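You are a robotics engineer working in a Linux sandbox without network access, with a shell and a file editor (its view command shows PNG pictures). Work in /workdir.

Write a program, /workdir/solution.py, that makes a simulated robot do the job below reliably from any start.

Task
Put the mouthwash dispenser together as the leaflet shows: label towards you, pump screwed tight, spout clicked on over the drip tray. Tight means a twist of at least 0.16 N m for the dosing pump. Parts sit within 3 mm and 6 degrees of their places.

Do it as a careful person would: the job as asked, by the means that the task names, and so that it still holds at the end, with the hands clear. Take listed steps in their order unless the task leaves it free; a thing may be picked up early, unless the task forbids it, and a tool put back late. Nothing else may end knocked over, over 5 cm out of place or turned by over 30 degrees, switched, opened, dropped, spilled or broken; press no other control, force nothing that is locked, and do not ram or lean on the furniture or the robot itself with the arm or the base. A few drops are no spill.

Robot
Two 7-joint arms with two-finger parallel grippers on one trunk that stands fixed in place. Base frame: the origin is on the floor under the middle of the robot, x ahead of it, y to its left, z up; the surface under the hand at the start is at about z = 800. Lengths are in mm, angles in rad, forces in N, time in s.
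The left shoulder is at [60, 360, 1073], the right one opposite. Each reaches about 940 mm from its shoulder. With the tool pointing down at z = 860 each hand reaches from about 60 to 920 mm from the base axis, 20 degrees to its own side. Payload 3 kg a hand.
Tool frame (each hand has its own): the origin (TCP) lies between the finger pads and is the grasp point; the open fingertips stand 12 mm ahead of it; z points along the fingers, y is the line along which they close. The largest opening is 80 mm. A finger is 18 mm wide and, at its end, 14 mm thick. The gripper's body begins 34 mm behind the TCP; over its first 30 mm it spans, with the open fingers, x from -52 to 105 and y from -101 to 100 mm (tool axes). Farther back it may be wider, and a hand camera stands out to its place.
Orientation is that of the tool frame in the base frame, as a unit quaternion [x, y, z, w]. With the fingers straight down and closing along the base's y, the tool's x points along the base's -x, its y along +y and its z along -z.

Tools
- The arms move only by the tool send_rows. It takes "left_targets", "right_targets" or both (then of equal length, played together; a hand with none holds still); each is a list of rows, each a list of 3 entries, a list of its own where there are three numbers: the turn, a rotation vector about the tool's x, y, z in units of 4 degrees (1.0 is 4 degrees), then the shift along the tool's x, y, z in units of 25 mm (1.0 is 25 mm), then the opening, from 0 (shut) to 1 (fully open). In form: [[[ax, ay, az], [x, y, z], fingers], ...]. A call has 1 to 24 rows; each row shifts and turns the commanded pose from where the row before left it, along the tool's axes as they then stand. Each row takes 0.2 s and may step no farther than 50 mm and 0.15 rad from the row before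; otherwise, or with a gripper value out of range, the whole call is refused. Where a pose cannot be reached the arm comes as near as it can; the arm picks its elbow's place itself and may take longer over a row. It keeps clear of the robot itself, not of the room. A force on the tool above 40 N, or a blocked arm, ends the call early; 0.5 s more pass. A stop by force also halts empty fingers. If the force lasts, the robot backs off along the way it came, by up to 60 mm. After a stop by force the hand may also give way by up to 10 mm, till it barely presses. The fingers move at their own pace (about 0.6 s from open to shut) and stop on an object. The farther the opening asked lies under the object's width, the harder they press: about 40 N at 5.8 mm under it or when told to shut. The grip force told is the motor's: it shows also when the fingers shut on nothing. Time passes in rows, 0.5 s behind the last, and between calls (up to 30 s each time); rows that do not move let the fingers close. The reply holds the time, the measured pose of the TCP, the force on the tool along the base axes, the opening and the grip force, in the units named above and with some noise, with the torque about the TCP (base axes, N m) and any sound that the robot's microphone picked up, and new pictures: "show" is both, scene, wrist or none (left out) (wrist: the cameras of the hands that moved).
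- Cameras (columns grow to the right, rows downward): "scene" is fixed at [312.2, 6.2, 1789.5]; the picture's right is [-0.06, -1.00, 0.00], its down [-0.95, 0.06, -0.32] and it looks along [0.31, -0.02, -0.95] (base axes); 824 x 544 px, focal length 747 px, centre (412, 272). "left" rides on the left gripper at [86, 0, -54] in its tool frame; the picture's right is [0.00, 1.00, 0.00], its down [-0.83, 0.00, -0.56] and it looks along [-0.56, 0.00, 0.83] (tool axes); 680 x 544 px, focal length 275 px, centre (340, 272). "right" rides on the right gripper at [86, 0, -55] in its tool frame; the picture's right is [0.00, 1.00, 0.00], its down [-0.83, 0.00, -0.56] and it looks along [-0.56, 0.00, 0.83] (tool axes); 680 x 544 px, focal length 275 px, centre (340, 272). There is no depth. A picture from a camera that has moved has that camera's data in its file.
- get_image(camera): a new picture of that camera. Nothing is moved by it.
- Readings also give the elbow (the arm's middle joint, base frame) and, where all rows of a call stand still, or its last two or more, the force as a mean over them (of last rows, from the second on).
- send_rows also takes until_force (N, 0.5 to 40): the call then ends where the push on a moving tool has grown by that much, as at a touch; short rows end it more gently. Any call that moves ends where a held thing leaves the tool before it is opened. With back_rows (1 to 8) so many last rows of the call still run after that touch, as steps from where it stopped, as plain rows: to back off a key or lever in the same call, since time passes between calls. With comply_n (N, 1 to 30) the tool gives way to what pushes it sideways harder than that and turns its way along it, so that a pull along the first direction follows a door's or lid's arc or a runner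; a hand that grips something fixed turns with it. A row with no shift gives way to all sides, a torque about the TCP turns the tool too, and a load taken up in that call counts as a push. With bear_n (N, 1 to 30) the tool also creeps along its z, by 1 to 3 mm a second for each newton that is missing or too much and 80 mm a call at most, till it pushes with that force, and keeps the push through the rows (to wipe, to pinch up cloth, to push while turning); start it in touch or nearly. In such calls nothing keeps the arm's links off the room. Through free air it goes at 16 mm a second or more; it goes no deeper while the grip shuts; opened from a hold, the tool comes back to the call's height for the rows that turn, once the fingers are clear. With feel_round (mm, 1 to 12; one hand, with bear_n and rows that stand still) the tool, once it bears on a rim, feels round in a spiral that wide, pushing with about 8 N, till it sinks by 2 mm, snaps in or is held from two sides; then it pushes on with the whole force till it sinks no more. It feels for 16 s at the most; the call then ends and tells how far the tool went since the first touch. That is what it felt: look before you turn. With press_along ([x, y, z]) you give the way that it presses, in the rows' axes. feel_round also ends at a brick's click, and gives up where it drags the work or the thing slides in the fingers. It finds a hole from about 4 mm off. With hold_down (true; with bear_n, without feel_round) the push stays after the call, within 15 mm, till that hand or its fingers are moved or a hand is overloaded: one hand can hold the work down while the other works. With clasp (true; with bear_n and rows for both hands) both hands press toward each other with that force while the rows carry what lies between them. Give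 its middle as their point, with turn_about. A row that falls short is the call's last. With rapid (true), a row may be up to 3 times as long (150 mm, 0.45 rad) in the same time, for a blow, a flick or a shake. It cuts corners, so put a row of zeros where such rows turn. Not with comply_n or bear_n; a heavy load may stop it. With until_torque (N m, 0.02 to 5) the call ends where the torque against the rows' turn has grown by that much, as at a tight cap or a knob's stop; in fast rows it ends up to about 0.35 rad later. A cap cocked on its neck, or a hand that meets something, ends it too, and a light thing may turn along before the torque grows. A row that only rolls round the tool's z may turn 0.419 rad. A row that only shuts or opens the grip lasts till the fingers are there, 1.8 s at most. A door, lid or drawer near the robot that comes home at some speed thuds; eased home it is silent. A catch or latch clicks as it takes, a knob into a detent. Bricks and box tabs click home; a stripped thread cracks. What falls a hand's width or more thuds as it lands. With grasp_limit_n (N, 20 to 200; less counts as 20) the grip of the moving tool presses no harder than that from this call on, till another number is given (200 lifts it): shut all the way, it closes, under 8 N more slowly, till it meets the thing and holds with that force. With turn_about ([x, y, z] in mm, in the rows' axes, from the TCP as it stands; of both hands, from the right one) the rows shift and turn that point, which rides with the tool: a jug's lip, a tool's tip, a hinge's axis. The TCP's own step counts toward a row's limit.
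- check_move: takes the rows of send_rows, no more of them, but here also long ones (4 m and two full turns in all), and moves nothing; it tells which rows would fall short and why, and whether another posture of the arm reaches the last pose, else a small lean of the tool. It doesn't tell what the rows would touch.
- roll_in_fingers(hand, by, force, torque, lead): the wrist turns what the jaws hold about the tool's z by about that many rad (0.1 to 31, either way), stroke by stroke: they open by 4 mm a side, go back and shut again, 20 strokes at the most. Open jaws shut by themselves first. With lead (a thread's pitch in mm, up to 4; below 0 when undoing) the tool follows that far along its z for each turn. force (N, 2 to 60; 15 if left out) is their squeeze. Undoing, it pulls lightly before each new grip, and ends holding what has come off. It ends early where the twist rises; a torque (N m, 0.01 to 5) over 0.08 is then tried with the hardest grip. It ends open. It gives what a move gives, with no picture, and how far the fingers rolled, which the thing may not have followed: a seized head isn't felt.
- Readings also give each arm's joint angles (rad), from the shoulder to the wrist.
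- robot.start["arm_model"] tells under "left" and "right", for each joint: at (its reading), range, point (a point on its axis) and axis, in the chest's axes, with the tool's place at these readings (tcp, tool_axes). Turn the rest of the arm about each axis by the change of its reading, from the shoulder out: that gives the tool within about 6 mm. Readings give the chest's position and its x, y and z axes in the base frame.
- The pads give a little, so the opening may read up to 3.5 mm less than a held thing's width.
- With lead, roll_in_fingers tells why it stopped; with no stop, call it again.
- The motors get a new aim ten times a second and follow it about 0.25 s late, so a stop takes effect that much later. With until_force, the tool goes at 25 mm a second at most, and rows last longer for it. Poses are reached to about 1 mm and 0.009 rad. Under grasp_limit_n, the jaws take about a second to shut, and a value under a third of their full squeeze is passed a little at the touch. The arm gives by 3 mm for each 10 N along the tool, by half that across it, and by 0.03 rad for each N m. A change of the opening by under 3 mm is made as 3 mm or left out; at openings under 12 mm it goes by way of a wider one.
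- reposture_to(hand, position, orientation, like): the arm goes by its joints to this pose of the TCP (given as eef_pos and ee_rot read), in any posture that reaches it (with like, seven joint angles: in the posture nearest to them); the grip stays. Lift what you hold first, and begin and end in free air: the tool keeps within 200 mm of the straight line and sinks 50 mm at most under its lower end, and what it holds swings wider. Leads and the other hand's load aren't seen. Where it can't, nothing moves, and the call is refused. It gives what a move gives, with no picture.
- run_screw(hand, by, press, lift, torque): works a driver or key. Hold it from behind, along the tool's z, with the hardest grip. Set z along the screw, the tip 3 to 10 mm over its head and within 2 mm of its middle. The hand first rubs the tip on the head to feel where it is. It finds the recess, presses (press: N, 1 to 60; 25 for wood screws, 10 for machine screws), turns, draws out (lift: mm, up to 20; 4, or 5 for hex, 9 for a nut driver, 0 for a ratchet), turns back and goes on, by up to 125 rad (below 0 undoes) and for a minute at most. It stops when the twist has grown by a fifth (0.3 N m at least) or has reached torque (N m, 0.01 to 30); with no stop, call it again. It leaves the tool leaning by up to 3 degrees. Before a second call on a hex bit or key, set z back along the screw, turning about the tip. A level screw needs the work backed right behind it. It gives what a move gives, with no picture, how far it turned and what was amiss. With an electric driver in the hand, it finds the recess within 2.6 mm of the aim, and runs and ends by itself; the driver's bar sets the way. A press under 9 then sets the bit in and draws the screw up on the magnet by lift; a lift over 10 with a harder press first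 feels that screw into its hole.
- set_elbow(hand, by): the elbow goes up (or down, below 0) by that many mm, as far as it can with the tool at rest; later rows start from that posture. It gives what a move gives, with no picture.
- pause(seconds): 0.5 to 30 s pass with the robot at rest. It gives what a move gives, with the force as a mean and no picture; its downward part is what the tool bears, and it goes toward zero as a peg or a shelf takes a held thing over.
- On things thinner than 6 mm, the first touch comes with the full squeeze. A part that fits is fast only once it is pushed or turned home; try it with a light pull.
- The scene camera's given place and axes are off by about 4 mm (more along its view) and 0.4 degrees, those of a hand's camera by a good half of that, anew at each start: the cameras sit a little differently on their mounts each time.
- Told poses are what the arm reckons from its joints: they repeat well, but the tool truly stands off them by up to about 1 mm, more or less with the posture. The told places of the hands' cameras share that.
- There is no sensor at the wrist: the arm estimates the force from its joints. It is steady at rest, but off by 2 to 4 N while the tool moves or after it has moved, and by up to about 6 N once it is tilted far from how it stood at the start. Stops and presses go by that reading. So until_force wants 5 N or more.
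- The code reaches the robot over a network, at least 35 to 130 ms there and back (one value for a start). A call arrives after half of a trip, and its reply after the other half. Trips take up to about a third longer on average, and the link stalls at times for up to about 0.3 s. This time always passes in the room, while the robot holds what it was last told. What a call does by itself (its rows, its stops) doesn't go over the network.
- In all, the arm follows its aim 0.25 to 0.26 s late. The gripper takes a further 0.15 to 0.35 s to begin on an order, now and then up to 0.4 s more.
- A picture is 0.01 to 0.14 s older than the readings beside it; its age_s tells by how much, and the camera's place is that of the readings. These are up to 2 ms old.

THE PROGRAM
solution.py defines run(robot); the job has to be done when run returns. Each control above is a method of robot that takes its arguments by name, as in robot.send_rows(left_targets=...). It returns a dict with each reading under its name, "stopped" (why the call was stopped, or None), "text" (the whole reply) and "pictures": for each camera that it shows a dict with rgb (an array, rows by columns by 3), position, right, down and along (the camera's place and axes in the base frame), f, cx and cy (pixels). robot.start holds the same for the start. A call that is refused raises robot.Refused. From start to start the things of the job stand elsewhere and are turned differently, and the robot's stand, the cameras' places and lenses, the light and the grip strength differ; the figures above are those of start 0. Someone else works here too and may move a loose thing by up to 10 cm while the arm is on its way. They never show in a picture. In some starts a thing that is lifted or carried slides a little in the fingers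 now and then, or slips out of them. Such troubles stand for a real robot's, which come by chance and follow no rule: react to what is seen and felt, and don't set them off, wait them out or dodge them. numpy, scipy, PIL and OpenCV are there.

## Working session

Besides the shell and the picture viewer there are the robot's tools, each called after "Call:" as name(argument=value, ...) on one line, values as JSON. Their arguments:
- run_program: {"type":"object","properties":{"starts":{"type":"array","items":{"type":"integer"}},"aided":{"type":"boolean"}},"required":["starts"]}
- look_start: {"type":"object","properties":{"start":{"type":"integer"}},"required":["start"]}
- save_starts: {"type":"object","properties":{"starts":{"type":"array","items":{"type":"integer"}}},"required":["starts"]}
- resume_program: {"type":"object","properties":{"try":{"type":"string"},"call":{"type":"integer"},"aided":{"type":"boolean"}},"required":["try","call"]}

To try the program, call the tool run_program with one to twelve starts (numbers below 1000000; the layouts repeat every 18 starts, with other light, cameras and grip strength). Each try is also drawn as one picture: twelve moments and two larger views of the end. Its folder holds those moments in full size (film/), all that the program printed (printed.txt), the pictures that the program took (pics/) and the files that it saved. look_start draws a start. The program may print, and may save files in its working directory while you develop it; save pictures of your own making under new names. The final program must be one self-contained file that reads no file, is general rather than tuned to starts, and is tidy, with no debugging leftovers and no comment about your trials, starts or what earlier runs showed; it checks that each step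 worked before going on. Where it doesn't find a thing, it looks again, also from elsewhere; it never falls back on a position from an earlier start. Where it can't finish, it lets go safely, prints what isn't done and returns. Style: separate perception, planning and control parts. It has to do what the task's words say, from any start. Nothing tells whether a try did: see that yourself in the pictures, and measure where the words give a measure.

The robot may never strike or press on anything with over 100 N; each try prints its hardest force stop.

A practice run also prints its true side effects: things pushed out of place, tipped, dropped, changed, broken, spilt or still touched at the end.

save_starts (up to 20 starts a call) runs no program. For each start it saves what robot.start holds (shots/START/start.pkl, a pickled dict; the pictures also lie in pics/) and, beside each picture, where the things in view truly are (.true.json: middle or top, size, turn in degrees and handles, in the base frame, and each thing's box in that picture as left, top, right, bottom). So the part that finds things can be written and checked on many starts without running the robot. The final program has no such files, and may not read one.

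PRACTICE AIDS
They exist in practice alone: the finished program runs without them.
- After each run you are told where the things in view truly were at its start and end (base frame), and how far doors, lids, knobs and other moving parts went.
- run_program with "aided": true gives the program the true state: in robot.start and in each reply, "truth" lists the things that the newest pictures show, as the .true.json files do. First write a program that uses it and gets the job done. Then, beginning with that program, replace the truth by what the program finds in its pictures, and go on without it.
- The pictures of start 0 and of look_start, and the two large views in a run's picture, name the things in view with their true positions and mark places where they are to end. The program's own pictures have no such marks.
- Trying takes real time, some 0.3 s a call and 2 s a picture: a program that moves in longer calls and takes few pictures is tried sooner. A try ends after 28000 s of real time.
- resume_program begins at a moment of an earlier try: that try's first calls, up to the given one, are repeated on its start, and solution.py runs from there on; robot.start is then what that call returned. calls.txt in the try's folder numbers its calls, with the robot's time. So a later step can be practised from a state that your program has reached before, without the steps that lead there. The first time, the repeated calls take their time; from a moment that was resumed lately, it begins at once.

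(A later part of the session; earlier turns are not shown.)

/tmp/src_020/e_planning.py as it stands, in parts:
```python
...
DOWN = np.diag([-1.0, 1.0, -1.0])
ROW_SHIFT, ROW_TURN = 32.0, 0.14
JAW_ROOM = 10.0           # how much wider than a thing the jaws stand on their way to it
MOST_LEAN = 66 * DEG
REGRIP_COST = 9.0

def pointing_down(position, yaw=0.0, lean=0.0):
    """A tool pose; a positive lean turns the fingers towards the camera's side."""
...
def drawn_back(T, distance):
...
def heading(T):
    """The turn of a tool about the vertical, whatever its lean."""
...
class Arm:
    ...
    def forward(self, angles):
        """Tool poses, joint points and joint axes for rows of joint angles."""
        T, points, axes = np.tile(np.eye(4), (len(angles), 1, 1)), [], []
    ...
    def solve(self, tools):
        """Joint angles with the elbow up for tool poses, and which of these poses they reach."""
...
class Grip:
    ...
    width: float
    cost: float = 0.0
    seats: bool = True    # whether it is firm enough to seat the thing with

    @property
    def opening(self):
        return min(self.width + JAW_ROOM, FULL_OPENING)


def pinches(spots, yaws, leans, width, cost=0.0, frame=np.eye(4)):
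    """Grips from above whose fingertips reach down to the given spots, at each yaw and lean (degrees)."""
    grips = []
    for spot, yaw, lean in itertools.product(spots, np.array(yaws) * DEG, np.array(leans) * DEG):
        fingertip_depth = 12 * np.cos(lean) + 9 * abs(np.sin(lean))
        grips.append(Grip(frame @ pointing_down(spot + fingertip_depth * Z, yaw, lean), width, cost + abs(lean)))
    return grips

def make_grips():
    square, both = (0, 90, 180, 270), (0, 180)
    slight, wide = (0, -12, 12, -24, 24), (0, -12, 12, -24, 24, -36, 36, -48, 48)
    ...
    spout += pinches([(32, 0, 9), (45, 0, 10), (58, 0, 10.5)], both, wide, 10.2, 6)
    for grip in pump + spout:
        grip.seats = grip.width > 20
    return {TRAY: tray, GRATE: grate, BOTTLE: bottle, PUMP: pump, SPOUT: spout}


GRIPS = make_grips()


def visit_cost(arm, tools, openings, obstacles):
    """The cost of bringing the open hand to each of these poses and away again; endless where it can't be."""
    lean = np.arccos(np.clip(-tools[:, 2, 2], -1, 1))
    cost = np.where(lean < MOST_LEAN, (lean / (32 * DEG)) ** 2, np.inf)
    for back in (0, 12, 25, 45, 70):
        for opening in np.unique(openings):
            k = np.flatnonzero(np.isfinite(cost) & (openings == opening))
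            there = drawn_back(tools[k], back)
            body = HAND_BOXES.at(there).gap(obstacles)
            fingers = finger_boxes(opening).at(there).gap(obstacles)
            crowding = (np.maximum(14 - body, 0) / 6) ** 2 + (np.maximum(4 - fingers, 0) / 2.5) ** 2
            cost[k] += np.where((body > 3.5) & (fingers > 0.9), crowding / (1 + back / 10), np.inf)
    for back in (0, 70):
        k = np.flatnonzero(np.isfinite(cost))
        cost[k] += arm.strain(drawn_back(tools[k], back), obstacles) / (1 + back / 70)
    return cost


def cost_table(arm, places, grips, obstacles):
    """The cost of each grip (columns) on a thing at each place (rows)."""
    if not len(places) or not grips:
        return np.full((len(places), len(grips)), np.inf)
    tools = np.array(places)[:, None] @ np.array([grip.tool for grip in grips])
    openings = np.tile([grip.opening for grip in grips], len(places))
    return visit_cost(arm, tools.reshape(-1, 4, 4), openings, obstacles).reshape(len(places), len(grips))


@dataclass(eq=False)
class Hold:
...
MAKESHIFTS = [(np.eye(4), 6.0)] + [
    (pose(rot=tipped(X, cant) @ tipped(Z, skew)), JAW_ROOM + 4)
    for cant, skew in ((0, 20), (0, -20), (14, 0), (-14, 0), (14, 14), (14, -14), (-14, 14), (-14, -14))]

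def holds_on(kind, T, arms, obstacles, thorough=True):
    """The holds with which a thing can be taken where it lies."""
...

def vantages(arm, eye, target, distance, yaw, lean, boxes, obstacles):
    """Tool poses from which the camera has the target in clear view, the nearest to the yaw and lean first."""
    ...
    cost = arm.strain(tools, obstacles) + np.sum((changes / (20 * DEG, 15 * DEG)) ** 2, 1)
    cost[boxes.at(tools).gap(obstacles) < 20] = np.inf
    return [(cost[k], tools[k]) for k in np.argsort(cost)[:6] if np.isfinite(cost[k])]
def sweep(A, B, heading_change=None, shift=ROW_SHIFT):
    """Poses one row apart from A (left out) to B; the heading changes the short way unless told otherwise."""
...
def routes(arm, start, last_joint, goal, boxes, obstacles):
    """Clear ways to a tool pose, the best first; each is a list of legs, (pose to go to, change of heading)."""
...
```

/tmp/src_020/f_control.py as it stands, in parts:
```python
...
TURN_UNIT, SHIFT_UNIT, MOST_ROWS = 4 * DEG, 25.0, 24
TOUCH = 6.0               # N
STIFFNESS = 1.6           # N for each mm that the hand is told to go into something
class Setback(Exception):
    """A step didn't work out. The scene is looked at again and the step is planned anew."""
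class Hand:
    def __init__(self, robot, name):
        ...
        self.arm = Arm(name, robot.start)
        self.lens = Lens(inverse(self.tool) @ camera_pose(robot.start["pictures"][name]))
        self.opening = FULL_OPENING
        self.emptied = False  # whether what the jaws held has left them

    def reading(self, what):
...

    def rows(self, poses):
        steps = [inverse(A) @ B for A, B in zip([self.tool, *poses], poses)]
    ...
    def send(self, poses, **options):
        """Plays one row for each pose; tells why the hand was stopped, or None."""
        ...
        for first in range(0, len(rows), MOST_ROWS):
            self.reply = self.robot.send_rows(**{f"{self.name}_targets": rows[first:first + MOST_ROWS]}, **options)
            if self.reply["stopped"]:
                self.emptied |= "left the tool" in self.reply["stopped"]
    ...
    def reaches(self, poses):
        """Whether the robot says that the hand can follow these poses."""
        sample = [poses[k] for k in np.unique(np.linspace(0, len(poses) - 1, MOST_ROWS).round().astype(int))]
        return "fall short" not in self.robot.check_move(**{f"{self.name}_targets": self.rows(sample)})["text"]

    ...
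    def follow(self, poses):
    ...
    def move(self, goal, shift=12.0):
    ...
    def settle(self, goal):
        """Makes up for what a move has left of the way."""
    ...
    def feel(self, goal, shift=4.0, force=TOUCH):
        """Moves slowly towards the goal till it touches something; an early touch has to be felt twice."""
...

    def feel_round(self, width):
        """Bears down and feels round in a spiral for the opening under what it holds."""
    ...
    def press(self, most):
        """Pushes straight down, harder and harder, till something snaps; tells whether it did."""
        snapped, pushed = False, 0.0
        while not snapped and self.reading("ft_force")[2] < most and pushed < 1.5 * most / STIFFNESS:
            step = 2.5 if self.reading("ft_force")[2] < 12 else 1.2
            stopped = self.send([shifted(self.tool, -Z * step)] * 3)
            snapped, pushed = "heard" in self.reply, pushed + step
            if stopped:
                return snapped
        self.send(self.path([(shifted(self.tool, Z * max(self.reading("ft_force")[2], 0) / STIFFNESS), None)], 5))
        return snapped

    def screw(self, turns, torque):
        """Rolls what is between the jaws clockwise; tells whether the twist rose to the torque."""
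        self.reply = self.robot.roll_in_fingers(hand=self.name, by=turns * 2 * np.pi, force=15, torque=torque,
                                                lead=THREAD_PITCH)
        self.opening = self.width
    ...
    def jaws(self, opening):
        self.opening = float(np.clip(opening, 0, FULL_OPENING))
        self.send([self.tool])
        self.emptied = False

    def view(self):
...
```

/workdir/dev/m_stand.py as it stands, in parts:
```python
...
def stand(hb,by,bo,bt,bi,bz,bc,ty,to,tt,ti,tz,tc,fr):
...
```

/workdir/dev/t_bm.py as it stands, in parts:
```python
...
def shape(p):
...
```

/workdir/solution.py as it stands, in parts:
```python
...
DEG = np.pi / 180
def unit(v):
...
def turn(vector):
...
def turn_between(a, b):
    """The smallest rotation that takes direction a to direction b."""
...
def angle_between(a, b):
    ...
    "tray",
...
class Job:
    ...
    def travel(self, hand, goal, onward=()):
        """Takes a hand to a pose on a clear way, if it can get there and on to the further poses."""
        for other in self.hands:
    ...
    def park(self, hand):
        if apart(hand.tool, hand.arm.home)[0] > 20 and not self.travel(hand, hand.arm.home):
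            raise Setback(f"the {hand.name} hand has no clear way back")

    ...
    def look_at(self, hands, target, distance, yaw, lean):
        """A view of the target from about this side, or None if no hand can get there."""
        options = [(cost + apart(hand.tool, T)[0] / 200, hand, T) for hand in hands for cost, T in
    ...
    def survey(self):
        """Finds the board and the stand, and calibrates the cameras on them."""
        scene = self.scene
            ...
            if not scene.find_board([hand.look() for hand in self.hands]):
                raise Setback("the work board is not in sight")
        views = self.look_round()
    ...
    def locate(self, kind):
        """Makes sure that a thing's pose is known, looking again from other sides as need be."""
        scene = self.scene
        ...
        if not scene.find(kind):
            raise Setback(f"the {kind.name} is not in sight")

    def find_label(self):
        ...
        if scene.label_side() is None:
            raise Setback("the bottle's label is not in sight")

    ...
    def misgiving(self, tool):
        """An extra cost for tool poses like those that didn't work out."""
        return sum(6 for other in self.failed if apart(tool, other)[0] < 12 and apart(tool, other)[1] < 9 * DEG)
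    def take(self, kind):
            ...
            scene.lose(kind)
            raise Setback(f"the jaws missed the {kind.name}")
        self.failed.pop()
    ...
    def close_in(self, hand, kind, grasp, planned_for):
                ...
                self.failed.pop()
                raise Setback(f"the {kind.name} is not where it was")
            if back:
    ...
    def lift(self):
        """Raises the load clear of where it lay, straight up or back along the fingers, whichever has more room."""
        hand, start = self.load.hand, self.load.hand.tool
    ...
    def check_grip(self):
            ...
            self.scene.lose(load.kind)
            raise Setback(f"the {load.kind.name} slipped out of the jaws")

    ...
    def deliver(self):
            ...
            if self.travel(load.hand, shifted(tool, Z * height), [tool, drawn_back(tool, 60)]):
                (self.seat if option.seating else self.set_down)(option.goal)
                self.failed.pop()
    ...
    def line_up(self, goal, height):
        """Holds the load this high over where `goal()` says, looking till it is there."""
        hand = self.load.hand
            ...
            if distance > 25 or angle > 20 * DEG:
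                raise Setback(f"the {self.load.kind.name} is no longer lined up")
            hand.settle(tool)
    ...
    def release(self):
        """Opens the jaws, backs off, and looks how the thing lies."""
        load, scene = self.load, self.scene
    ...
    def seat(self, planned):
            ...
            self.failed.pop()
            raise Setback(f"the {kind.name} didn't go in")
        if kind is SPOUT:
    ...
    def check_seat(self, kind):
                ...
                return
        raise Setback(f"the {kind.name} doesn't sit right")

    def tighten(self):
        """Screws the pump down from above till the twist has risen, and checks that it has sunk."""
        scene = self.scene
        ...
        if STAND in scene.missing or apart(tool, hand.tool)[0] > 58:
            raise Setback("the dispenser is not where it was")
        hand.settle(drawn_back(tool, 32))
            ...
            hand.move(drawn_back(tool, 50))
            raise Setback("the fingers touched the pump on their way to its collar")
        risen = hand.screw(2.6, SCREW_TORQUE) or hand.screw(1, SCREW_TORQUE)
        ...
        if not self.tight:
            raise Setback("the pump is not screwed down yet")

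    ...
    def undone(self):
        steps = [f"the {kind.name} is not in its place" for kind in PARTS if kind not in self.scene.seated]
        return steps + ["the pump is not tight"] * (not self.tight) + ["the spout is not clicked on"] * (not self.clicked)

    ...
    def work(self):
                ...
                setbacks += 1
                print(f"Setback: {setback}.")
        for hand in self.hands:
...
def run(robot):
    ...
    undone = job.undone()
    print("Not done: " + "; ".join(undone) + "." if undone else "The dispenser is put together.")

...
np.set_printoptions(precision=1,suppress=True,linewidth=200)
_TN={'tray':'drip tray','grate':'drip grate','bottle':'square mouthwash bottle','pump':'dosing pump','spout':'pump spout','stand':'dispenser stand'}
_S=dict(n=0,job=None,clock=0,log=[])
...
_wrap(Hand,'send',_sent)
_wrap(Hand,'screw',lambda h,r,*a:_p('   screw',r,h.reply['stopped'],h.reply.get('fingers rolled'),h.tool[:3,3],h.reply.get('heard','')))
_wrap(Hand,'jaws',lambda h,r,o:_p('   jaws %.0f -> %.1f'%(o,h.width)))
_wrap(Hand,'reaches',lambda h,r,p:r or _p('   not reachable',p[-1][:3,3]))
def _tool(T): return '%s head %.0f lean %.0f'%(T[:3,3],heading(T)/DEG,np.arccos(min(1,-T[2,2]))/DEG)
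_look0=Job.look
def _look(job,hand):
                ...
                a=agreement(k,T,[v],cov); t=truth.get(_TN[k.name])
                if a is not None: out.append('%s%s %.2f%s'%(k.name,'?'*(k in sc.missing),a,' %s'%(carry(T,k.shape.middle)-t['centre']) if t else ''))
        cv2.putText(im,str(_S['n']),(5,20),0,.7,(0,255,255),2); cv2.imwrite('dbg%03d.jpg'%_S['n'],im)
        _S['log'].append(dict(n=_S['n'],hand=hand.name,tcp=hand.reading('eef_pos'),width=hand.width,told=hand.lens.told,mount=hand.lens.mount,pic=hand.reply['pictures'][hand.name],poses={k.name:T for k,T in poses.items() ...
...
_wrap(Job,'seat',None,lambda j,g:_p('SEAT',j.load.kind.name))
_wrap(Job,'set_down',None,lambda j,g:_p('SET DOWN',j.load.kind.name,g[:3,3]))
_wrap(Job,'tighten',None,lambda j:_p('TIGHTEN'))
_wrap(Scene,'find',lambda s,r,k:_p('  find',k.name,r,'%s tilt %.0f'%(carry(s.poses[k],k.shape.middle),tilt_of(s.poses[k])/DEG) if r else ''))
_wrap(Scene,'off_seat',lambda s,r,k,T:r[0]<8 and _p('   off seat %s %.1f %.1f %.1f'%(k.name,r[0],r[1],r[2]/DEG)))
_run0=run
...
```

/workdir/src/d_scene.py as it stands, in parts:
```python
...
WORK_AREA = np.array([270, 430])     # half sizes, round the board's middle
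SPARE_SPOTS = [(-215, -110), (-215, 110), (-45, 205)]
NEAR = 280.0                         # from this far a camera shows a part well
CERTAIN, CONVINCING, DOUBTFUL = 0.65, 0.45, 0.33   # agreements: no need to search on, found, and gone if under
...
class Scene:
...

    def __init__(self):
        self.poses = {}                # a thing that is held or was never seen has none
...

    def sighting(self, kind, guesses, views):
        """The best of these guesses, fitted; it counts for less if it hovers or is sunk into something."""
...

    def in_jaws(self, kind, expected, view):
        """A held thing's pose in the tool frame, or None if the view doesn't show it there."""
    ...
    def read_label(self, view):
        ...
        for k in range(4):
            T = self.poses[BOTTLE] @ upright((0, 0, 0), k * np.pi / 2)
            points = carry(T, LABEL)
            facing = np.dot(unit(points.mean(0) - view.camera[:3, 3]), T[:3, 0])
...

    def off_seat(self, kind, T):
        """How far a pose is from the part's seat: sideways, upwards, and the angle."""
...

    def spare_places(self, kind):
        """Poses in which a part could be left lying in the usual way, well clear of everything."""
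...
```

```bash
cd /workdir; python - <<'E'
def sub(path, old, new, count=1):
    s=open(path).read(); assert old in s, (path, old[:60]); open(path,'w').write(s.replace(old,new,count))
P='src/e_planning.py'
sub(P,'''MOST_LEAN = 66 * DEG
''','''MOST_LEAN = 66 * DEG      # at the table; in free air a hand may lie level
''')
sub(P,'''    cost: float = 0.0
    seats: bool = True    # whether it is firm enough to seat the thing with

    @property
    def opening(self):
        return min(self.width + JAW_ROOM, FULL_OPENING)
''','''    cost: float = 0.0

    @property
    def opening(self):
        return min(self.width + JAW_ROOM, FULL_OPENING)

    def seats(self, kind):
        """Whether it is firm enough to seat the thing with."""
        return self.width > 20 or kind not in (PUMP, SPOUT)

    def boxes(self, back=0):
        """The open hand, this far before the grip."""
        return (HAND_BOXES + finger_boxes(self.opening)).at(drawn_back(self.tool, back))
''')
sub(P,'''def make_grips():
''','''def usual_grips():
''')
sub(P,'''    for grip in pump + spout:
        grip.seats = grip.width > 20
    return {TRAY: tray, GRATE: grate, BOTTLE: bottle, PUMP: pump, SPOUT: spout}


GRIPS = make_grips()


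def visit_cost(arm, tools, openings, obstacles):''','''    return {TRAY: tray, GRATE: grate, BOTTLE: bottle, PUMP: pump, SPOUT: spout}


def all_round(kind, spots, lines, width, backs=(0, 5, 9)):
    """Grips that close along one of these lines through one of these spots, from every side that has room."""
    grips = []
    for spot, line, sign, angle, back in itertools.product(spots, lines, (1, -1), range(0, 360, 15), backs):
        grips.append(Grip(drawn_back(pose(spot, turn_between(Y, sign * line) @ tipped(Y, angle)), back), width,
                          3 + back / 5))
    room = (HAND_BOXES + finger_boxes(grips[0].opening)).at(np.array([grip.tool for grip in grips])).gap(kind.boxes)
    return [grip for grip, gap in zip(grips, room) if gap > 0.5]


def odd_grips():
    """Grips for things that have fallen over."""
    fan = [tipped(Z, yaw) @ Y for yaw in (0, -35, 35)]
    return {
        TRAY: all_round(TRAY, [(0, 0, 11)], (X, Y), 55.5, (4, 10)),
        GRATE: (all_round(GRATE, [(-12, 0, 1.4), (0, 0, 1.4), (12, 0, 1.4)], [Y], 48.8, (2, 8))
                + all_round(GRATE, [(-16, 0, 1.4), (0, 16, 1.4), (0, -16, 1.4)], [Z], 2.8, [0])
                + all_round(GRATE, [(20.9, 0, 15)], [X], 2.6, (0, 5))),
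        BOTTLE: all_round(BOTTLE, [(0, 0, 25), (0, 0, 45), (0, 0, 65)], (X, Y), 51.5, (3, 12)),
        PUMP: (all_round(PUMP, [(0, 0, 96.5)], [Y], 35.4, (2, 7)) + all_round(PUMP, [(0, 0, 76)], [Y], 16.2, (0, 6))
               + all_round(PUMP, [(0, 0, 15), (0, 0, 40)], [Y], 5.2, (0, 6))),
        SPOUT: (all_round(SPOUT, [(0, 0, 15)], fan, 29.5) + all_round(SPOUT, [(0, 0, 11)], [Z], 22, (3, 8))
                + all_round(SPOUT, [(0, 0, 2)], [*fan, X], 16, (0, 5))
                + all_round(SPOUT, [(32, 0, 17), (45, 0, 17), (58, 0, 17)], [Y], 10.2)
                + all_round(SPOUT, [(32, 0, 17), (48, 0, 17)], [Z], 6))}


GRIPS, ODD_GRIPS = usual_grips(), odd_grips()


def visit_cost(arm, tools, openings, obstacles, most_lean=MOST_LEAN):''')
sub(P,'np.where(lean < MOST_LEAN,','np.where(lean < most_lean,')
s=open(P).read()
a=s.index('def holds_on('); b=s.index('def vantages(')
s=s[:a]+'''def holds_on(kind, T, arms, obstacles):
    """The holds with which a thing can be taken where it lies, the cheapest first."""
    plain, holds = [(np.eye(4), JAW_ROOM)], []
    for grips, ways, penalty in ((GRIPS, plain, 0), (ODD_GRIPS, plain, 0), (GRIPS, MAKESHIFTS, 6),
                                 (ODD_GRIPS, MAKESHIFTS, 6)):
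        trials = [(grip, grip.tool @ skew, min(grip.width + room, FULL_OPENING))
                  for grip in grips[kind] for skew, room in ways]
        _, tools, openings = map(np.array, zip(*trials))
        holds += [Hold(arm, *trial, trial[0].cost + cost + penalty) for arm in arms
                  for trial, cost in zip(trials, visit_cost(arm, T @ tools, openings, obstacles)) if np.isfinite(cost)]
        if sum(hold.cost < REGRIP_COST for hold in holds) > 2 and (grips is ODD_GRIPS or lies_as_usual(kind, T)):
            break
    return sorted(holds, key=lambda hold: hold.cost)


def lies_as_usual(kind, T):
    return angle_between(T[2, :3], kind.rests[0][2]) < 25 * DEG


@dataclass
class Transfer:
    hold: Hold
    cost: float
    goal: np.ndarray = None   # where the thing is put down,
    seating: bool = False     # whether that is its seat,
    taker: Hold = None        # or else how the other hand takes it over


def transfers(kind, holds, seats, spare_places, arms, obstacles):
    """Ways to get a thing onto its seat, the cheapest first; some set it down or hand it over for a new grip."""
    def onward(places, extra, seating):
        found = []
        for arm in arms:
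            own = [hold for hold in holds if hold.arm is arm and (hold.grip.seats(kind) or not seating)][:150]
            table = cost_table(arm, places, [hold.grip for hold in own], obstacles) + np.reshape(extra, (-1, 1))
            found += [Transfer(hold, hold.cost + column[k], places[k], seating) for hold, column in zip(own, table.T)
                      for k in np.argsort(column)[:3] if np.isfinite(column[k])]
        return found

    options = onward(seats, np.zeros(len(seats)), True)
    if min((option.cost for option in options), default=np.inf) > REGRIP_COST:
        places, grips = spare_places(), [grip for grip in GRIPS[kind] if grip.seats(kind) and grip.cost < 1.5]
        at_seat = [cost_table(arm, seats, grips, obstacles).min(0) + [grip.cost for grip in grips] for arm in arms]
        to_go = np.hstack([cost_table(arm, places, grips, obstacles) + costs for arm, costs in zip(arms, at_seat)])
        options += onward(places, np.minimum(to_go.min(1), 2 * REGRIP_COST) + REGRIP_COST, False)
        takers = [Hold(arm, grip, grip.tool, grip.opening, cost) for arm, costs in zip(arms, at_seat)
                  for grip, cost in zip(grips, costs) if cost < REGRIP_COST]
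        options += [option for hold in holds[:80] for option in handovers(hold, takers)]
    return sorted(options, key=lambda option: option.cost)


def handovers(hold, takers):
    """The best ways for the other hand to take a held thing over without the two hands touching."""
    takers = [taker for taker in takers if taker.arm is not hold.arm]
    giver = hold.grip.boxes(0) + hold.grip.boxes(20) + hold.grip.boxes(50)
    gaps = np.full(len(takers), np.inf)
    for opening, back in itertools.product({taker.opening for taker in takers}, (0, 20, 50)):
        k = [k for k, taker in enumerate(takers) if taker.opening == opening]
        tools = drawn_back(np.array([takers[j].tool for j in k]), back)
        gaps[k] = np.minimum(gaps[k], (HAND_BOXES + finger_boxes(opening)).at(tools).gap(giver))
    options = [Transfer(hold, hold.cost + taker.cost + 2 * REGRIP_COST + (max(15 - gap, 0) / 4) ** 2, taker=taker)
               for taker, gap in zip(takers, gaps) if gap > 5]
    return sorted(options, key=lambda option: option.cost)[:4]


def meetings(giver, taker, places, obstacles):
    """Poses of a thing in free air at which one hold can pass it to the other, the best first."""
    rots = Rotation.random(3000, random_state=0).as_matrix()
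    awkward = 0
    for hold in (giver, taker):
        along = rots @ hold.tool[:3, 2]
        awkward = awkward + np.sum((along - unit((0.3, -hold.arm.side, -0.6))) ** 2, 1)
    middle = (giver.tool[:3, 3] + taker.tool[:3, 3]) / 2
    poses = np.array([pose(place - rot @ middle, rot) for place in places for rot in rots[np.argsort(awkward)[:80]]])
    cost = poses[:, 2, 3] / 25
    for hold in (giver, taker):
        cost = cost + visit_cost(hold.arm, poses @ hold.tool, np.full(len(poses), hold.opening), obstacles, 110 * DEG)
    return [poses[k] for k in np.argsort(cost)[:8] if np.isfinite(cost[k])]


'''+s[b:]
open(P,'w').write(s)

S='src/d_scene.py'
sub(S,'''SPARE_SPOTS = [(-215, -110), (-215, 110), (-45, 205)]
''','''SPARE_SPOTS = [(-215, -110), (-215, 110), (-45, 205)]     # on and by the board, in its frame
MEETING_SPOTS = [(-120, y, z) for y in (-140, 0, 140) for z in (110, 160, 220)]
''')
sub(S,'''        if k:
            self.poses[BOTTLE]''','''        if k:
            self.seated.pop(BOTTLE, None)
            self.poses[BOTTLE]''')
sub(S,'''    def in_jaws(self''','''    def confirm(self, views):
        """Checks the seated parts against fresh views; one that they don't bear out is counted missing."""
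        for kind in PARTS:
            if kind in self.seated and (agreement(kind, self.poses[kind], views, self.covers(kind)) or 1) < DOUBTFUL:
                self.lose(kind, views)

    def in_jaws(self''')

C='src/f_control.py'
sub(C,'''        self.emptied = False  # whether what the jaws held has left them
''','''        self.emptied = False  # whether what the jaws held has left them,
        self.snapped = False  # and whether something has snapped, since they were last worked
''')
sub(C,'''    def rows(self, poses):''','''    def call(self, control, **arguments):
        try:
            return getattr(self.robot, control)(**arguments)
        except self.robot.Refused as refusal:
            raise Setback(f"the robot refused a move: {refusal}") from None

    def rows(self, poses):''')
sub(C,'''            self.reply = self.robot.send_rows(**{f"{self.name}_targets": rows[first:first + MOST_ROWS]}, **options)
''','''            self.reply = self.call("send_rows", **{f"{self.name}_targets": rows[first:first + MOST_ROWS]}, **options)
            self.snapped |= "snap" in str(self.reply.get("heard"))
''')
sub(C,'''self.robot.check_move(**{''','''self.call("check_move", **{''')
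sub(C,'''        """Pushes straight down, harder and harder, till something snaps; tells whether it did."""
        snapped, pushed = False, 0.0
        while not snapped and self.reading("ft_force")[2] < most and pushed < 1.5 * most / STIFFNESS:
            step = 2.5 if self.reading("ft_force")[2] < 12 else 1.2
            stopped = self.send([shifted(self.tool, -Z * step)] * 3)
            snapped, pushed = "heard" in self.reply, pushed + step
            if stopped:
                return snapped
        self.send(self.path([(shifted(self.tool, Z * max(self.reading("ft_force")[2], 0) / STIFFNESS), None)], 5))
        return snapped
''','''        """Pushes straight down, harder and harder, till something snaps; tells whether it did."""
        pushed = 0.0
        while not self.snapped and self.reading("ft_force")[2] < most and pushed < 1.5 * most / STIFFNESS:
            step = 2.5 if self.reading("ft_force")[2] < 12 else 1.2
            pushed += step
            if self.send([shifted(self.tool, -Z * step)] * 3):
                return self.snapped
        self.send(self.path([(shifted(self.tool, Z * max(self.reading("ft_force")[2], 0) / STIFFNESS), None)], 5))
        return self.snapped
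''')
sub(C,'''        self.reply = self.robot.roll_in_fingers(hand=self.name, by=turns * 2 * np.pi, force=15, torque=torque,
                                                lead=THREAD_PITCH)''','''        self.reply = self.call("roll_in_fingers", hand=self.name, by=turns * 2 * np.pi, force=15, torque=torque,
                               lead=THREAD_PITCH)''')
sub(C,'''        self.send([self.tool])
        self.emptied = False
''','''        self.send([self.tool])
        self.emptied = self.snapped = False
''')
E
cat > src/g_task.py <<'E'


# ======================================================================================
# The job
# ======================================================================================

SCREW_TORQUE = 0.3        # N m; well over what counts as tight, and well under what turns the stand
CLICK_FORCE = 34.0        # N at the most
EMPTY = 0.8               # mm; jaws that read less hold nothing
MOST_STEPS, MOST_SETBACKS = 90, 12

# Heights over its seat at which a part halts to be lined up; the first is clear of the seat's rim.
HALTS = {TRAY: (17,), GRATE: (16,), BOTTLE: (39,), PUMP: (110, 46), SPOUT: (20,)}

# Looks at the work area by the left hand, mirrored for the right: target on the board, distance, yaw, lean.
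SURVEY = [((0, 170), 270, 0, 10), ((0, 110), 270, 80, 20), ((-40, 20), 230, -20, -25), ((0, 150), 260, -85, 0)]


@dataclass
class Load:
    kind: Kind
    hand: Hand
    in_jaws: np.ndarray   # the thing's pose in the tool frame

    @property
    def pose(self):
        return self.hand.tool @ self.in_jaws

    @property
    def hold(self):
        grip = Grip(inverse(self.in_jaws), self.hand.width)
        return Hold(self.hand.arm, grip, grip.tool, grip.opening, 0)

    def tool_for(self, T):
        return T @ inverse(self.in_jaws)


class Job:
    def __init__(self, robot):
        self.hands = [Hand(robot, name) for name in ("left", "right")]
        self.arms = [hand.arm for hand in self.hands]
        self.scene = Scene()
        self.load = None
        self.surveyed = self.tight = self.clicked = self.inspected = False
        self.failed = []      # tool poses that didn't work out

    def hand_of(self, arm):
        return self.hands[self.arms.index(arm)]

    def holds_load(self, hand):
        return self.load is not None and self.load.hand is hand

    # ---- moving and looking ----

    def obstacles(self):
        """The known things, and while the tall bottle is missing, all the room where it may stand."""
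        obstacles = self.scene.obstacles()
        if BOTTLE in self.scene.missing:
            obstacles += Boxes.spanning(((*-WORK_AREA, 0), (*WORK_AREA, 125))).at(self.scene.board)
        return obstacles

    def boxes(self, hand):
        return hand.boxes + self.load.kind.boxes.at(self.load.in_jaws) if self.holds_load(hand) else hand.boxes

    def travel(self, hand, goal, onward=()):
        """Takes a hand to a pose on a clear way, if it can get there and on to the further poses."""
        other = self.hands[hand is self.hands[0]]
        if goal is not hand.arm.home and not self.holds_load(other):
            self.park(other)
        obstacles = self.obstacles() + self.boxes(other).at(other.tool)
        self.failed += onward[:1]
        for legs in routes(hand.arm, hand.tool, hand.reading("joint angles")[6], goal, self.boxes(hand), obstacles)[:3]:
            path = hand.path(legs) or [goal]
            if hand.reaches([*path, *onward]):
                try:
                    hand.follow(path)
                except Setback:
                    if not hand.emptied:
                        raise
                self.failed[len(self.failed) - len(onward[:1]):] = []
                if self.holds_load(hand):
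                    self.check_grip()
                return True
        return False

    def park(self, hand):
        if apart(hand.tool, hand.arm.home)[0] > 20 and not self.travel(hand, hand.arm.home):
            raise Setback(f"the {hand.name} hand has no clear way back")

    def look(self, hand):
        view, load = hand.look(), self.load
        if load:
            self.check_grip()
            in_jaws = self.scene.in_jaws(load.kind, load.in_jaws, view)
            if in_jaws is None:
                self.put_aside()
                raise Setback(f"the {load.kind.name} couldn't be made out in the jaws")
            load.in_jaws = in_jaws
            view.covers.append((load.kind.shape, view.tool @ in_jaws))
        self.scene.observe(view)
        return view

    def look_at(self, hands, target, distance, yaw, lean):
        """A view of the target from about this side, or None if no hand can get there."""
        for farther in (0, 50):
            options = [(cost + apart(hand.tool, T)[0] / 200, hand, T) for hand in hands for cost, T in
                       vantages(hand.arm, hand.lens.mount[:3, 3], target, distance + farther, yaw, lean, self.obstacles())]
            for _, hand, T in sorted(options, key=lambda option: option[0]):
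                hand.jaws(FULL_OPENING)
                if self.travel(hand, T):
                    return self.look(hand)
        return None

    def look_round(self):
        views = []
        for hand in sorted(self.hands, key=lambda hand: -apart(hand.tool, hand.arm.home)[0]):
            for (x, y), distance, yaw, lean in SURVEY:
                target = carry(self.scene.board, (x, hand.arm.side * y, 20))
                views.append(self.look_at([hand], target, distance, hand.arm.side * yaw * DEG, lean * DEG))
        return [view for view in views if view]

    def look_closely(self, target):
        """Views of a spot from three sides."""
        views = [self.look_at(self.hands, target, 200, yaw * DEG, lean * DEG)
                 for yaw, lean in ((80, 5), (0, -15), (-80, 5))]
        return [view for view in views if view]

    def survey(self):
        """Finds the board and the stand, and calibrates the cameras on them."""
        scene = self.scene
        if BOARD not in scene.poses and not scene.find_board([hand.view() for hand in self.hands]):
            for hand in self.hands:
                hand.move(shifted(hand.arm.home, (120, -hand.arm.side * 150, 60)), ROW_SHIFT)
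            if not scene.find_board([hand.look() for hand in self.hands]):
                raise Setback("the work board is not in sight")
        views = self.look_round()
        self.locate(STAND)
        scene.calibrate(views)
        self.surveyed = True

    def locate(self, kind):
        """Makes sure that a thing's pose is known, looking again from other sides as need be."""
        scene, looked_at = self.scene, []
        for _ in range(4):
            if kind not in scene.missing or len(scene.missing[kind]) > 2 and scene.find(kind):
                return
            place = carry(scene.poses[kind], kind.shape.middle) if kind in scene.poses else None
            if place is None or any(np.linalg.norm(place - other) < 40 for other in looked_at):
                self.look_round()
            else:
                self.look_closely(place)
                looked_at.append(place)
        if not scene.find(kind):
            raise Setback(f"the {kind.name} is not in sight")

    def find_label(self):
        scene = self.scene
        for _ in range(4):
            if scene.label_side() is not None or BOTTLE in scene.missing:
                break
            sides = [scene.poses[BOTTLE] @ upright((0, 0, 0), k * np.pi / 2) for k in range(4)]
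            T = sides[np.argmin([seen + 1000 * (T[2, 0] > 0.6) for T, seen in zip(sides, scene.faces[:, 1])])]
            self.look_at(self.hands, carry(T, LABEL.mean(0)), 200, np.arctan2(T[1, 0], T[0, 0]), -25 * DEG)
        if scene.label_side() is None or BOTTLE in scene.missing:
            scene.lose(BOTTLE)
            raise Setback("the bottle's label is not in sight")

    # ---- taking and carrying ----

    def misgiving(self, tool):
        """An extra cost for tool poses like those that didn't work out."""
        return sum(6 for other in self.failed if apart(tool, other)[0] < 12 and apart(tool, other)[1] < 9 * DEG)

    def plan(self, kind, holds):
        scene = self.scene
        options = transfers(kind, holds, scene.seats(kind), lambda: scene.spare_places(kind), self.arms,
                            scene.obstacles(kind))
        return sorted(options, key=lambda option: option.cost + self.misgiving(
            option.taker.tool if option.taker else option.goal @ option.hold.grip.tool))

    def holds_on(self, kind):
        T = self.scene.poses[kind]
        holds = holds_on(kind, T, self.arms, self.scene.obstacles(kind))
        for hold in holds:
            hold.cost += self.misgiving(T @ hold.tool)
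        return sorted(holds, key=lambda hold: hold.cost)

    def take(self, kind):
        self.grasp(kind, list(dict.fromkeys(option.hold for option in self.plan(kind, self.holds_on(kind)))))
        self.lift()

    def grasp(self, kind, holds):
        """Shuts the jaws on a thing with the first of these holds that a hand can get to."""
        scene, planned_for = self.scene, self.scene.poses[kind]
        for hold in holds[:6]:
            hand, tool = self.hand_of(hold.arm), planned_for @ hold.tool
            hand.opening = hold.opening
            if self.travel(hand, drawn_back(tool, 70), [tool]):
                break
        else:
            scene.lose(kind)
            raise Setback(f"no hand can get at the {kind.name}")
        for back in (30, 0):
            self.look(hand)
            distance, angle = apart(scene.poses[kind] @ hold.tool, tool)
            if kind in scene.missing or distance > 8 or angle > 12 * DEG:
                raise Setback(f"the {kind.name} is not where it was")
            if back:
                hand.move(drawn_back(scene.poses[kind] @ hold.tool, back))
        if not self.close_on(hand, scene.poses[kind] @ hold.tool, hold):
            self.failed.append(tool)
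            scene.lose(kind)
            raise Setback(f"the jaws missed the {kind.name}")
        self.load = Load(kind, hand, inverse(hold.grip.tool))
        del scene.poses[kind]

    def close_on(self, hand, tool, hold):
        """Brings the open jaws to a pose and shuts them; if that fails, backs off again. Tells whether they hold."""
        hand.settle(drawn_back(tool, 30))
        if not hand.feel(tool, 5.0, TOUCH + 2) or apart(hand.tool, tool)[0] < 3:
            hand.jaws(0)
            if max(hold.grip.width - 4, EMPTY) < hand.width < hold.grip.width + 3:
                return True
        self.let_go(hand, hold.opening)
        return False

    def lift(self):
        """Raises the load clear of where it lay, straight up or back along the fingers, whichever has more room."""
        load, start = self.load, self.load.hand.tool
        boxes, obstacles = self.boxes(load.hand), self.obstacles()
        height = HALTS[load.kind][0] if self.scene.off_seat(load.kind, load.pose)[0] < 8 else 18
        ends = [shifted(start, Z * height), drawn_back(start, height / max(-start[2, 2], 0.5))]
        load.hand.move(max(ends, key=lambda end: boxes.at(sweep(start, end, shift=3)).gap(obstacles).sum()), 8.0)

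    def check_grip(self):
        """Notices if the load has slipped, and whether the jaws have caught it again."""
        load, hand = self.load, self.load.hand
        if not hand.emptied and hand.width >= EMPTY:
            return
        hand.jaws(0)
        hand.send([hand.tool] * 3)
        if hand.width >= EMPTY:
            raise Setback(f"the {load.kind.name} slid in the jaws")
        self.give_up_load()
        hand.move(drawn_back(hand.tool, 40))
        raise Setback(f"the {load.kind.name} slipped out of the jaws")

    def give_up_load(self):
        """Counts the load as missing, somewhere under where it was held."""
        load, self.load = self.load, None
        self.scene.put(load.kind, self.scene.dropped(load.kind, load.pose))
        self.scene.lose(load.kind)

    def let_go(self, hand, opening):
        hand.jaws(opening)
        hand.move(drawn_back(hand.tool, 60))

    def put_aside(self):
        """Lays the load down as it hangs, on a free spot if there is a way to one, and lets go of it."""
        load, hand, scene = self.load, self.load.hand, self.scene
        for T in scene.spare_places(load.kind, [load.pose[:3, :3]]):
            if self.travel(hand, shifted(load.tool_for(T), Z * 45)):
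                break
        hand.feel(shifted(hand.tool, Z * (scene.floor(hand.tool[:3, 3]) + 10 - hand.tool[2, 3])), 5.0)
        self.give_up_load()
        self.let_go(hand, hand.width + JAW_ROOM)

    def deliver(self):
        """Takes the load to its seat, or first to a spare place or the other hand if it needs another grip."""
        load, hand = self.load, self.load.hand
        self.check_grip()
        self.look(hand)
        for option in self.plan(load.kind, [load.hold])[:6]:
            if option.taker:
                if self.present(option.taker):
                    return self.hand_over(option.taker)
                continue
            tool = load.tool_for(option.goal)
            height = HALTS[load.kind][0] if option.seating else 14
            if self.travel(hand, shifted(tool, Z * height), [tool, drawn_back(tool, 60)]):
                return (self.seat if option.seating else self.set_down)(option.goal)
        self.put_aside()
        raise Setback(f"the {load.kind.name} couldn't be brought to its seat with that grip")

    def present(self, taker):
        """Holds the load out where the other hand can take it; tells whether there was a way."""
        load = self.load
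        poses = meetings(load.hold, taker, carry(self.scene.board, MEETING_SPOTS), self.obstacles())
        return any(self.travel(load.hand, load.tool_for(T), [drawn_back(load.tool_for(T), 60)]) for T in poses[:4])

    def hand_over(self, taker):
        load, hand = self.load, self.hand_of(taker.arm)
        self.look(load.hand)
        tool, hand.opening = load.pose @ taker.tool, taker.opening
        if not (self.travel(hand, drawn_back(tool, 70), [tool]) and self.close_on(hand, tool, taker)):
            self.failed.append(taker.tool)
            raise Setback(f"the {hand.name} hand couldn't take the {load.kind.name} over")
        self.load = Load(load.kind, hand, inverse(taker.tool))
        self.let_go(load.hand, load.hand.width + JAW_ROOM)

    def release(self):
        """Opens the jaws, backs off, and looks how the thing lies."""
        load, scene = self.load, self.scene
        self.check_grip()
        scene.put(load.kind, load.pose)
        self.load = None
        self.let_go(load.hand, load.hand.width + JAW_ROOM)
        self.look(load.hand)

    def set_down(self, goal):
        load = self.load
        self.look(load.hand)
        load.hand.move(shifted(load.tool_for(goal), Z * 12))
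        load.hand.feel(shifted(load.tool_for(goal), -Z * 3))
        self.release()

    # ---- putting together ----

    def line_up(self, goal, height):
        """Holds the load this high over where `goal()` says, looking till it is there."""
        hand = self.load.hand
        for _ in range(4):
            self.look(hand)
            tool = shifted(self.load.tool_for(goal()), Z * height)
            distance, angle = apart(hand.tool, tool)
            if distance > 25 or angle > 20 * DEG:
                raise Setback(f"the {self.load.kind.name} is no longer lined up")
            hand.settle(tool)
            if distance < 1.2 and angle < 1.5 * DEG:
                break

    def seat(self, planned):
        load, hand, scene, kind = self.load, self.load.hand, self.scene, self.load.kind

        def goal():
            if not scene.can_seat(kind):
                self.put_aside()
                raise Setback("the dispenser is not where it was")
            seat = min(scene.seats(kind), key=lambda seat: apart(seat, planned)[1])
            return seat if kind.symmetry else pose(seat[:3, 3], turn_between(load.pose[:3, 2], Z) @ load.pose[:3, :3])

        for height in HALTS[kind]:
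            if height < HALTS[kind][0] and hand.feel(shifted(load.tool_for(goal()), Z * height), 5.0):
                break
            self.line_up(goal, height)
        else:
            hand.feel(shifted(load.tool_for(goal()), -Z * 2.5), 3.0)
        self.check_grip()
        if scene.off_seat(kind, load.pose)[1] > SEATED_WITHIN[kind]:
            hand.feel_round(4)
            hand.feel(shifted(hand.tool, -Z * (scene.off_seat(kind, load.pose)[1] + 2.5)), 3.0)
            self.check_grip()
        if scene.off_seat(kind, load.pose)[1] > SEATED_WITHIN[kind]:
            hand.move(shifted(hand.tool, Z * (goal()[2, 3] + HALTS[kind][0] - load.pose[2, 3])), 8.0)
            raise Setback(f"the {kind.name} didn't go in")
        if kind is SPOUT:
            self.clicked = hand.press(CLICK_FORCE)
        self.release()
        if not self.review(kind):
            raise Setback(f"the {kind.name} doesn't sit right")

    def review(self, kind):
        """Counts a part as seated if it is seen to be; tells whether it is."""
        scene = self.scene
        if kind not in (*scene.seated, *scene.missing) and scene.can_seat(kind):
            if kind is PUMP and self.tight:
                scene.accept(PUMP, THREAD_LENGTH)
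            elif scene.sits(kind, scene.poses[kind]) and (kind is not SPOUT or self.clicked) and (
                    kind is not BOTTLE or scene.label_side() == 0):
                scene.accept(kind, max(-scene.off_seat(kind, scene.poses[kind])[1], 0) * (kind is PUMP))
        return kind in scene.seated

    def tighten(self):
        """Screws the pump down from above till the twist has risen, and checks that it has sunk."""
        scene = self.scene
        grips = [Grip(pointing_down((0, 0, 99), a * DEG), 37.5) for a in range(0, 360, 15)]
        planned_for = upright(scene.poses[PUMP][:3, 3])
        options = [(cost + abs(arm.solve((planned_for @ grip.tool)[None])[0][0, 6] - arm.limits[6].mean())
                    + self.misgiving(planned_for @ grip.tool), arm, grip) for arm in self.arms
                   for grip, cost in zip(grips, cost_table(arm, [planned_for], grips, scene.obstacles(PUMP))[0])
                   if np.isfinite(cost)]
        for _, arm, grip in sorted(options, key=lambda option: option[0])[:6]:
            hand, tool = self.hand_of(arm), planned_for @ grip.tool
            hand.opening = grip.opening
            if self.travel(hand, drawn_back(tool, 50), [tool]):
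                break
        else:
            raise Setback("no hand can get at the pump's collar")
        self.look(hand)
        tool = upright(carry(scene.poses[PUMP], (0, 0, 96.5)) - Z * 96.5) @ grip.tool
        if PUMP in scene.missing or apart(tool, hand.tool)[0] > 58:
            raise Setback("the dispenser is not where it was")
        hand.settle(drawn_back(tool, 32))
        if hand.feel(tool, 5.0, TOUCH + 2):
            hand.move(drawn_back(tool, 50))
            scene.lose(PUMP)
            raise Setback("the fingers touched the pump on their way to its collar")
        risen = hand.screw(2.6, SCREW_TORQUE) or hand.screw(1, SCREW_TORQUE)
        scene.put(PUMP, shifted(scene.poses[PUMP], Z * (hand.tool[2, 3] - tool[2, 3])))
        del scene.seated[PUMP]
        self.let_go(hand, grip.opening)
        self.look(hand)
        self.locate(PUMP)
        self.tight = risen and scene.off_seat(PUMP, scene.poses[PUMP])[1] < -0.55 * THREAD_LENGTH
        if not self.tight:
            raise Setback("the pump is not screwed down yet")

    def click(self):
        """Takes the spout where it sits on the pump, turns it over the tray and presses it home."""
        self.grasp(SPOUT, [hold for hold in self.holds_on(SPOUT) if hold.grip.seats(SPOUT)])
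        load = self.load
        load.hand.move(load.tool_for(pose(load.pose[:3, 3], self.scene.seats(SPOUT)[0][:3, :3])))
        self.clicked = self.clicked or load.hand.press(CLICK_FORCE)
        self.release()
        if not self.review(SPOUT):
            raise Setback("the spout doesn't sit right")

    def inspect(self):
        """Looks at the finished dispenser from three sides."""
        self.scene.confirm(self.look_closely(carry(self.scene.poses[STAND], (0, 0, 80))))
        self.inspected = len(self.scene.seated) == len(PARTS)

    # ---- the whole ----

    def step(self):
        scene = self.scene
        if self.load:
            return self.deliver()
        if not self.surveyed:
            return self.survey()
        for kind in (STAND, BOTTLE, TRAY, GRATE, PUMP, SPOUT):
            self.locate(kind)
            self.review(kind)
        if scene.missing:
            return None
        kind = next((kind for kind in PARTS if kind not in scene.seated), None)
        if kind in (SPOUT, None) and not self.tight:
            return self.tighten()
        if kind is None:
            return self.inspect()
        if kind is BOTTLE and scene.label_side() is None:
            return self.find_label()
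        if kind is SPOUT and (self.clicked or scene.sits(SPOUT, scene.poses[SPOUT])):
            return self.click()
        return self.take(kind)

    def attempt(self, action, *arguments):
        """Does something; tells whether it went without a setback."""
        try:
            action(*arguments)
        except Setback as setback:
            print(f"Setback: {setback}.")
            return False
        return True

    def work(self):
        setbacks = 0
        for _ in range(MOST_STEPS):
            if self.inspected or setbacks >= MOST_SETBACKS:
                break
            setbacks += not self.attempt(self.step)
        if self.load:
            self.attempt(self.put_aside)
        if BOARD in self.scene.poses:
            for hand in sorted(self.hands, key=lambda hand: -hand.tool[2, 3]):
                self.attempt(self.park, hand)

    def undone(self):
        steps = [f"the {kind.name} is not in its place" for kind in PARTS if kind not in self.scene.seated]
        return steps + ["the pump is not tight"] * (not self.tight) + ["the spout is not clicked on"] * (not self.clicked)


def run(robot):
    job = Job(robot)
    job.work()
    undone = job.undone()
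    print("Not done: " + "; ".join(undone) + "." if undone else "The dispenser is put together.")
E
python - <<'E'
def sub(path, old, new, count=1):
    s=open(path).read(); assert old in s, (path, old[:60]); open(path,'w').write(s.replace(old,new,count))
S='/workdir/src/d_scene.py'
s=open(S).read(); a=s.index('    def spare_places(')
s=s[:a]+'''    def dropped(self, kind, T):
        """Where a thing that falls from this pose is to be looked for."""
        return self.let_down(kind, [T[:3, :3] if kind.symmetry else kind.rests[0]], carry(T, kind.shape.middle), 0)[0][0]

    def spare_places(self, kind, rots=None):
        """Poses in which a part could be left lying well clear of everything, by default in the usual way."""
        obstacles, poses = self.obstacles(kind), []
        for spot in SPARE_SPOTS:
            place = carry(self.board, (*spot, 0))
            poses += [resting(kind, rot, place, self.floor(place))
                      for rot in rots or [turn(Z * a * DEG) @ kind.rests[0] for a in range(0, 360, 30)]]
        lifted = np.array([shifted(T, Z * 30) for T in poses])
        return [T for T, low, high in zip(poses, kind.boxes.at(np.array(poses)).gap(obstacles),
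                                          kind.boxes.at(lifted).gap(obstacles)) if low > -4 and high > 24]
'''
open(S,'w').write(s)
P='/workdir/src/e_planning.py'
sub(P,'def vantages(arm, eye, target, distance, yaw, lean, boxes, obstacles):','def vantages(arm, eye, target, distance, yaw, lean, obstacles):')
sub(P,'cost[boxes.at(tools).gap(obstacles) < 20]','cost[(HAND_BOXES + finger_boxes(FULL_OPENING)).at(tools).gap(obstacles) < 20]')
E
cat > dev/hook.py <<'E'


# ---- development hook ----
import pickle as _pk, time as _tm, functools as _ft, builtins as _bi
np.set_printoptions(precision=1,suppress=True,linewidth=200)
_TN={'tray':'drip tray','grate':'drip grate','bottle':'square mouthwash bottle','pump':'dosing pump','spout':'pump spout','stand':'dispenser stand'}
_S=dict(n=0,job=None,clock=0,log=[],drop=None,dropped=[],t0=_tm.time())
_DROP=__DROP__
def _p(*a):
    with open('trace.txt','a') as f: _bi.print('%5.0f'%_S['clock'],*a,file=f)
def print(*a): _bi.print('%.0f'%_S['clock'],*a,flush=True); _p(*a)
def _wrap(cls,name,after=None,before=None):
    f=getattr(cls,name)
    def g(self,*a,**k):
        if before: before(self,*a,**k)
        r=f(self,*a,**k)
        if after: after(self,r,*a,**k)
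        return r
    setattr(cls,name,g)
_send0=Hand.send
def _send(h,poses,**k):
    job=_S['job']
    if job and job.holds_load(h) and job.load.kind.name in _DROP and job.load.kind not in _S['dropped'] and not k and len(poses)>1:
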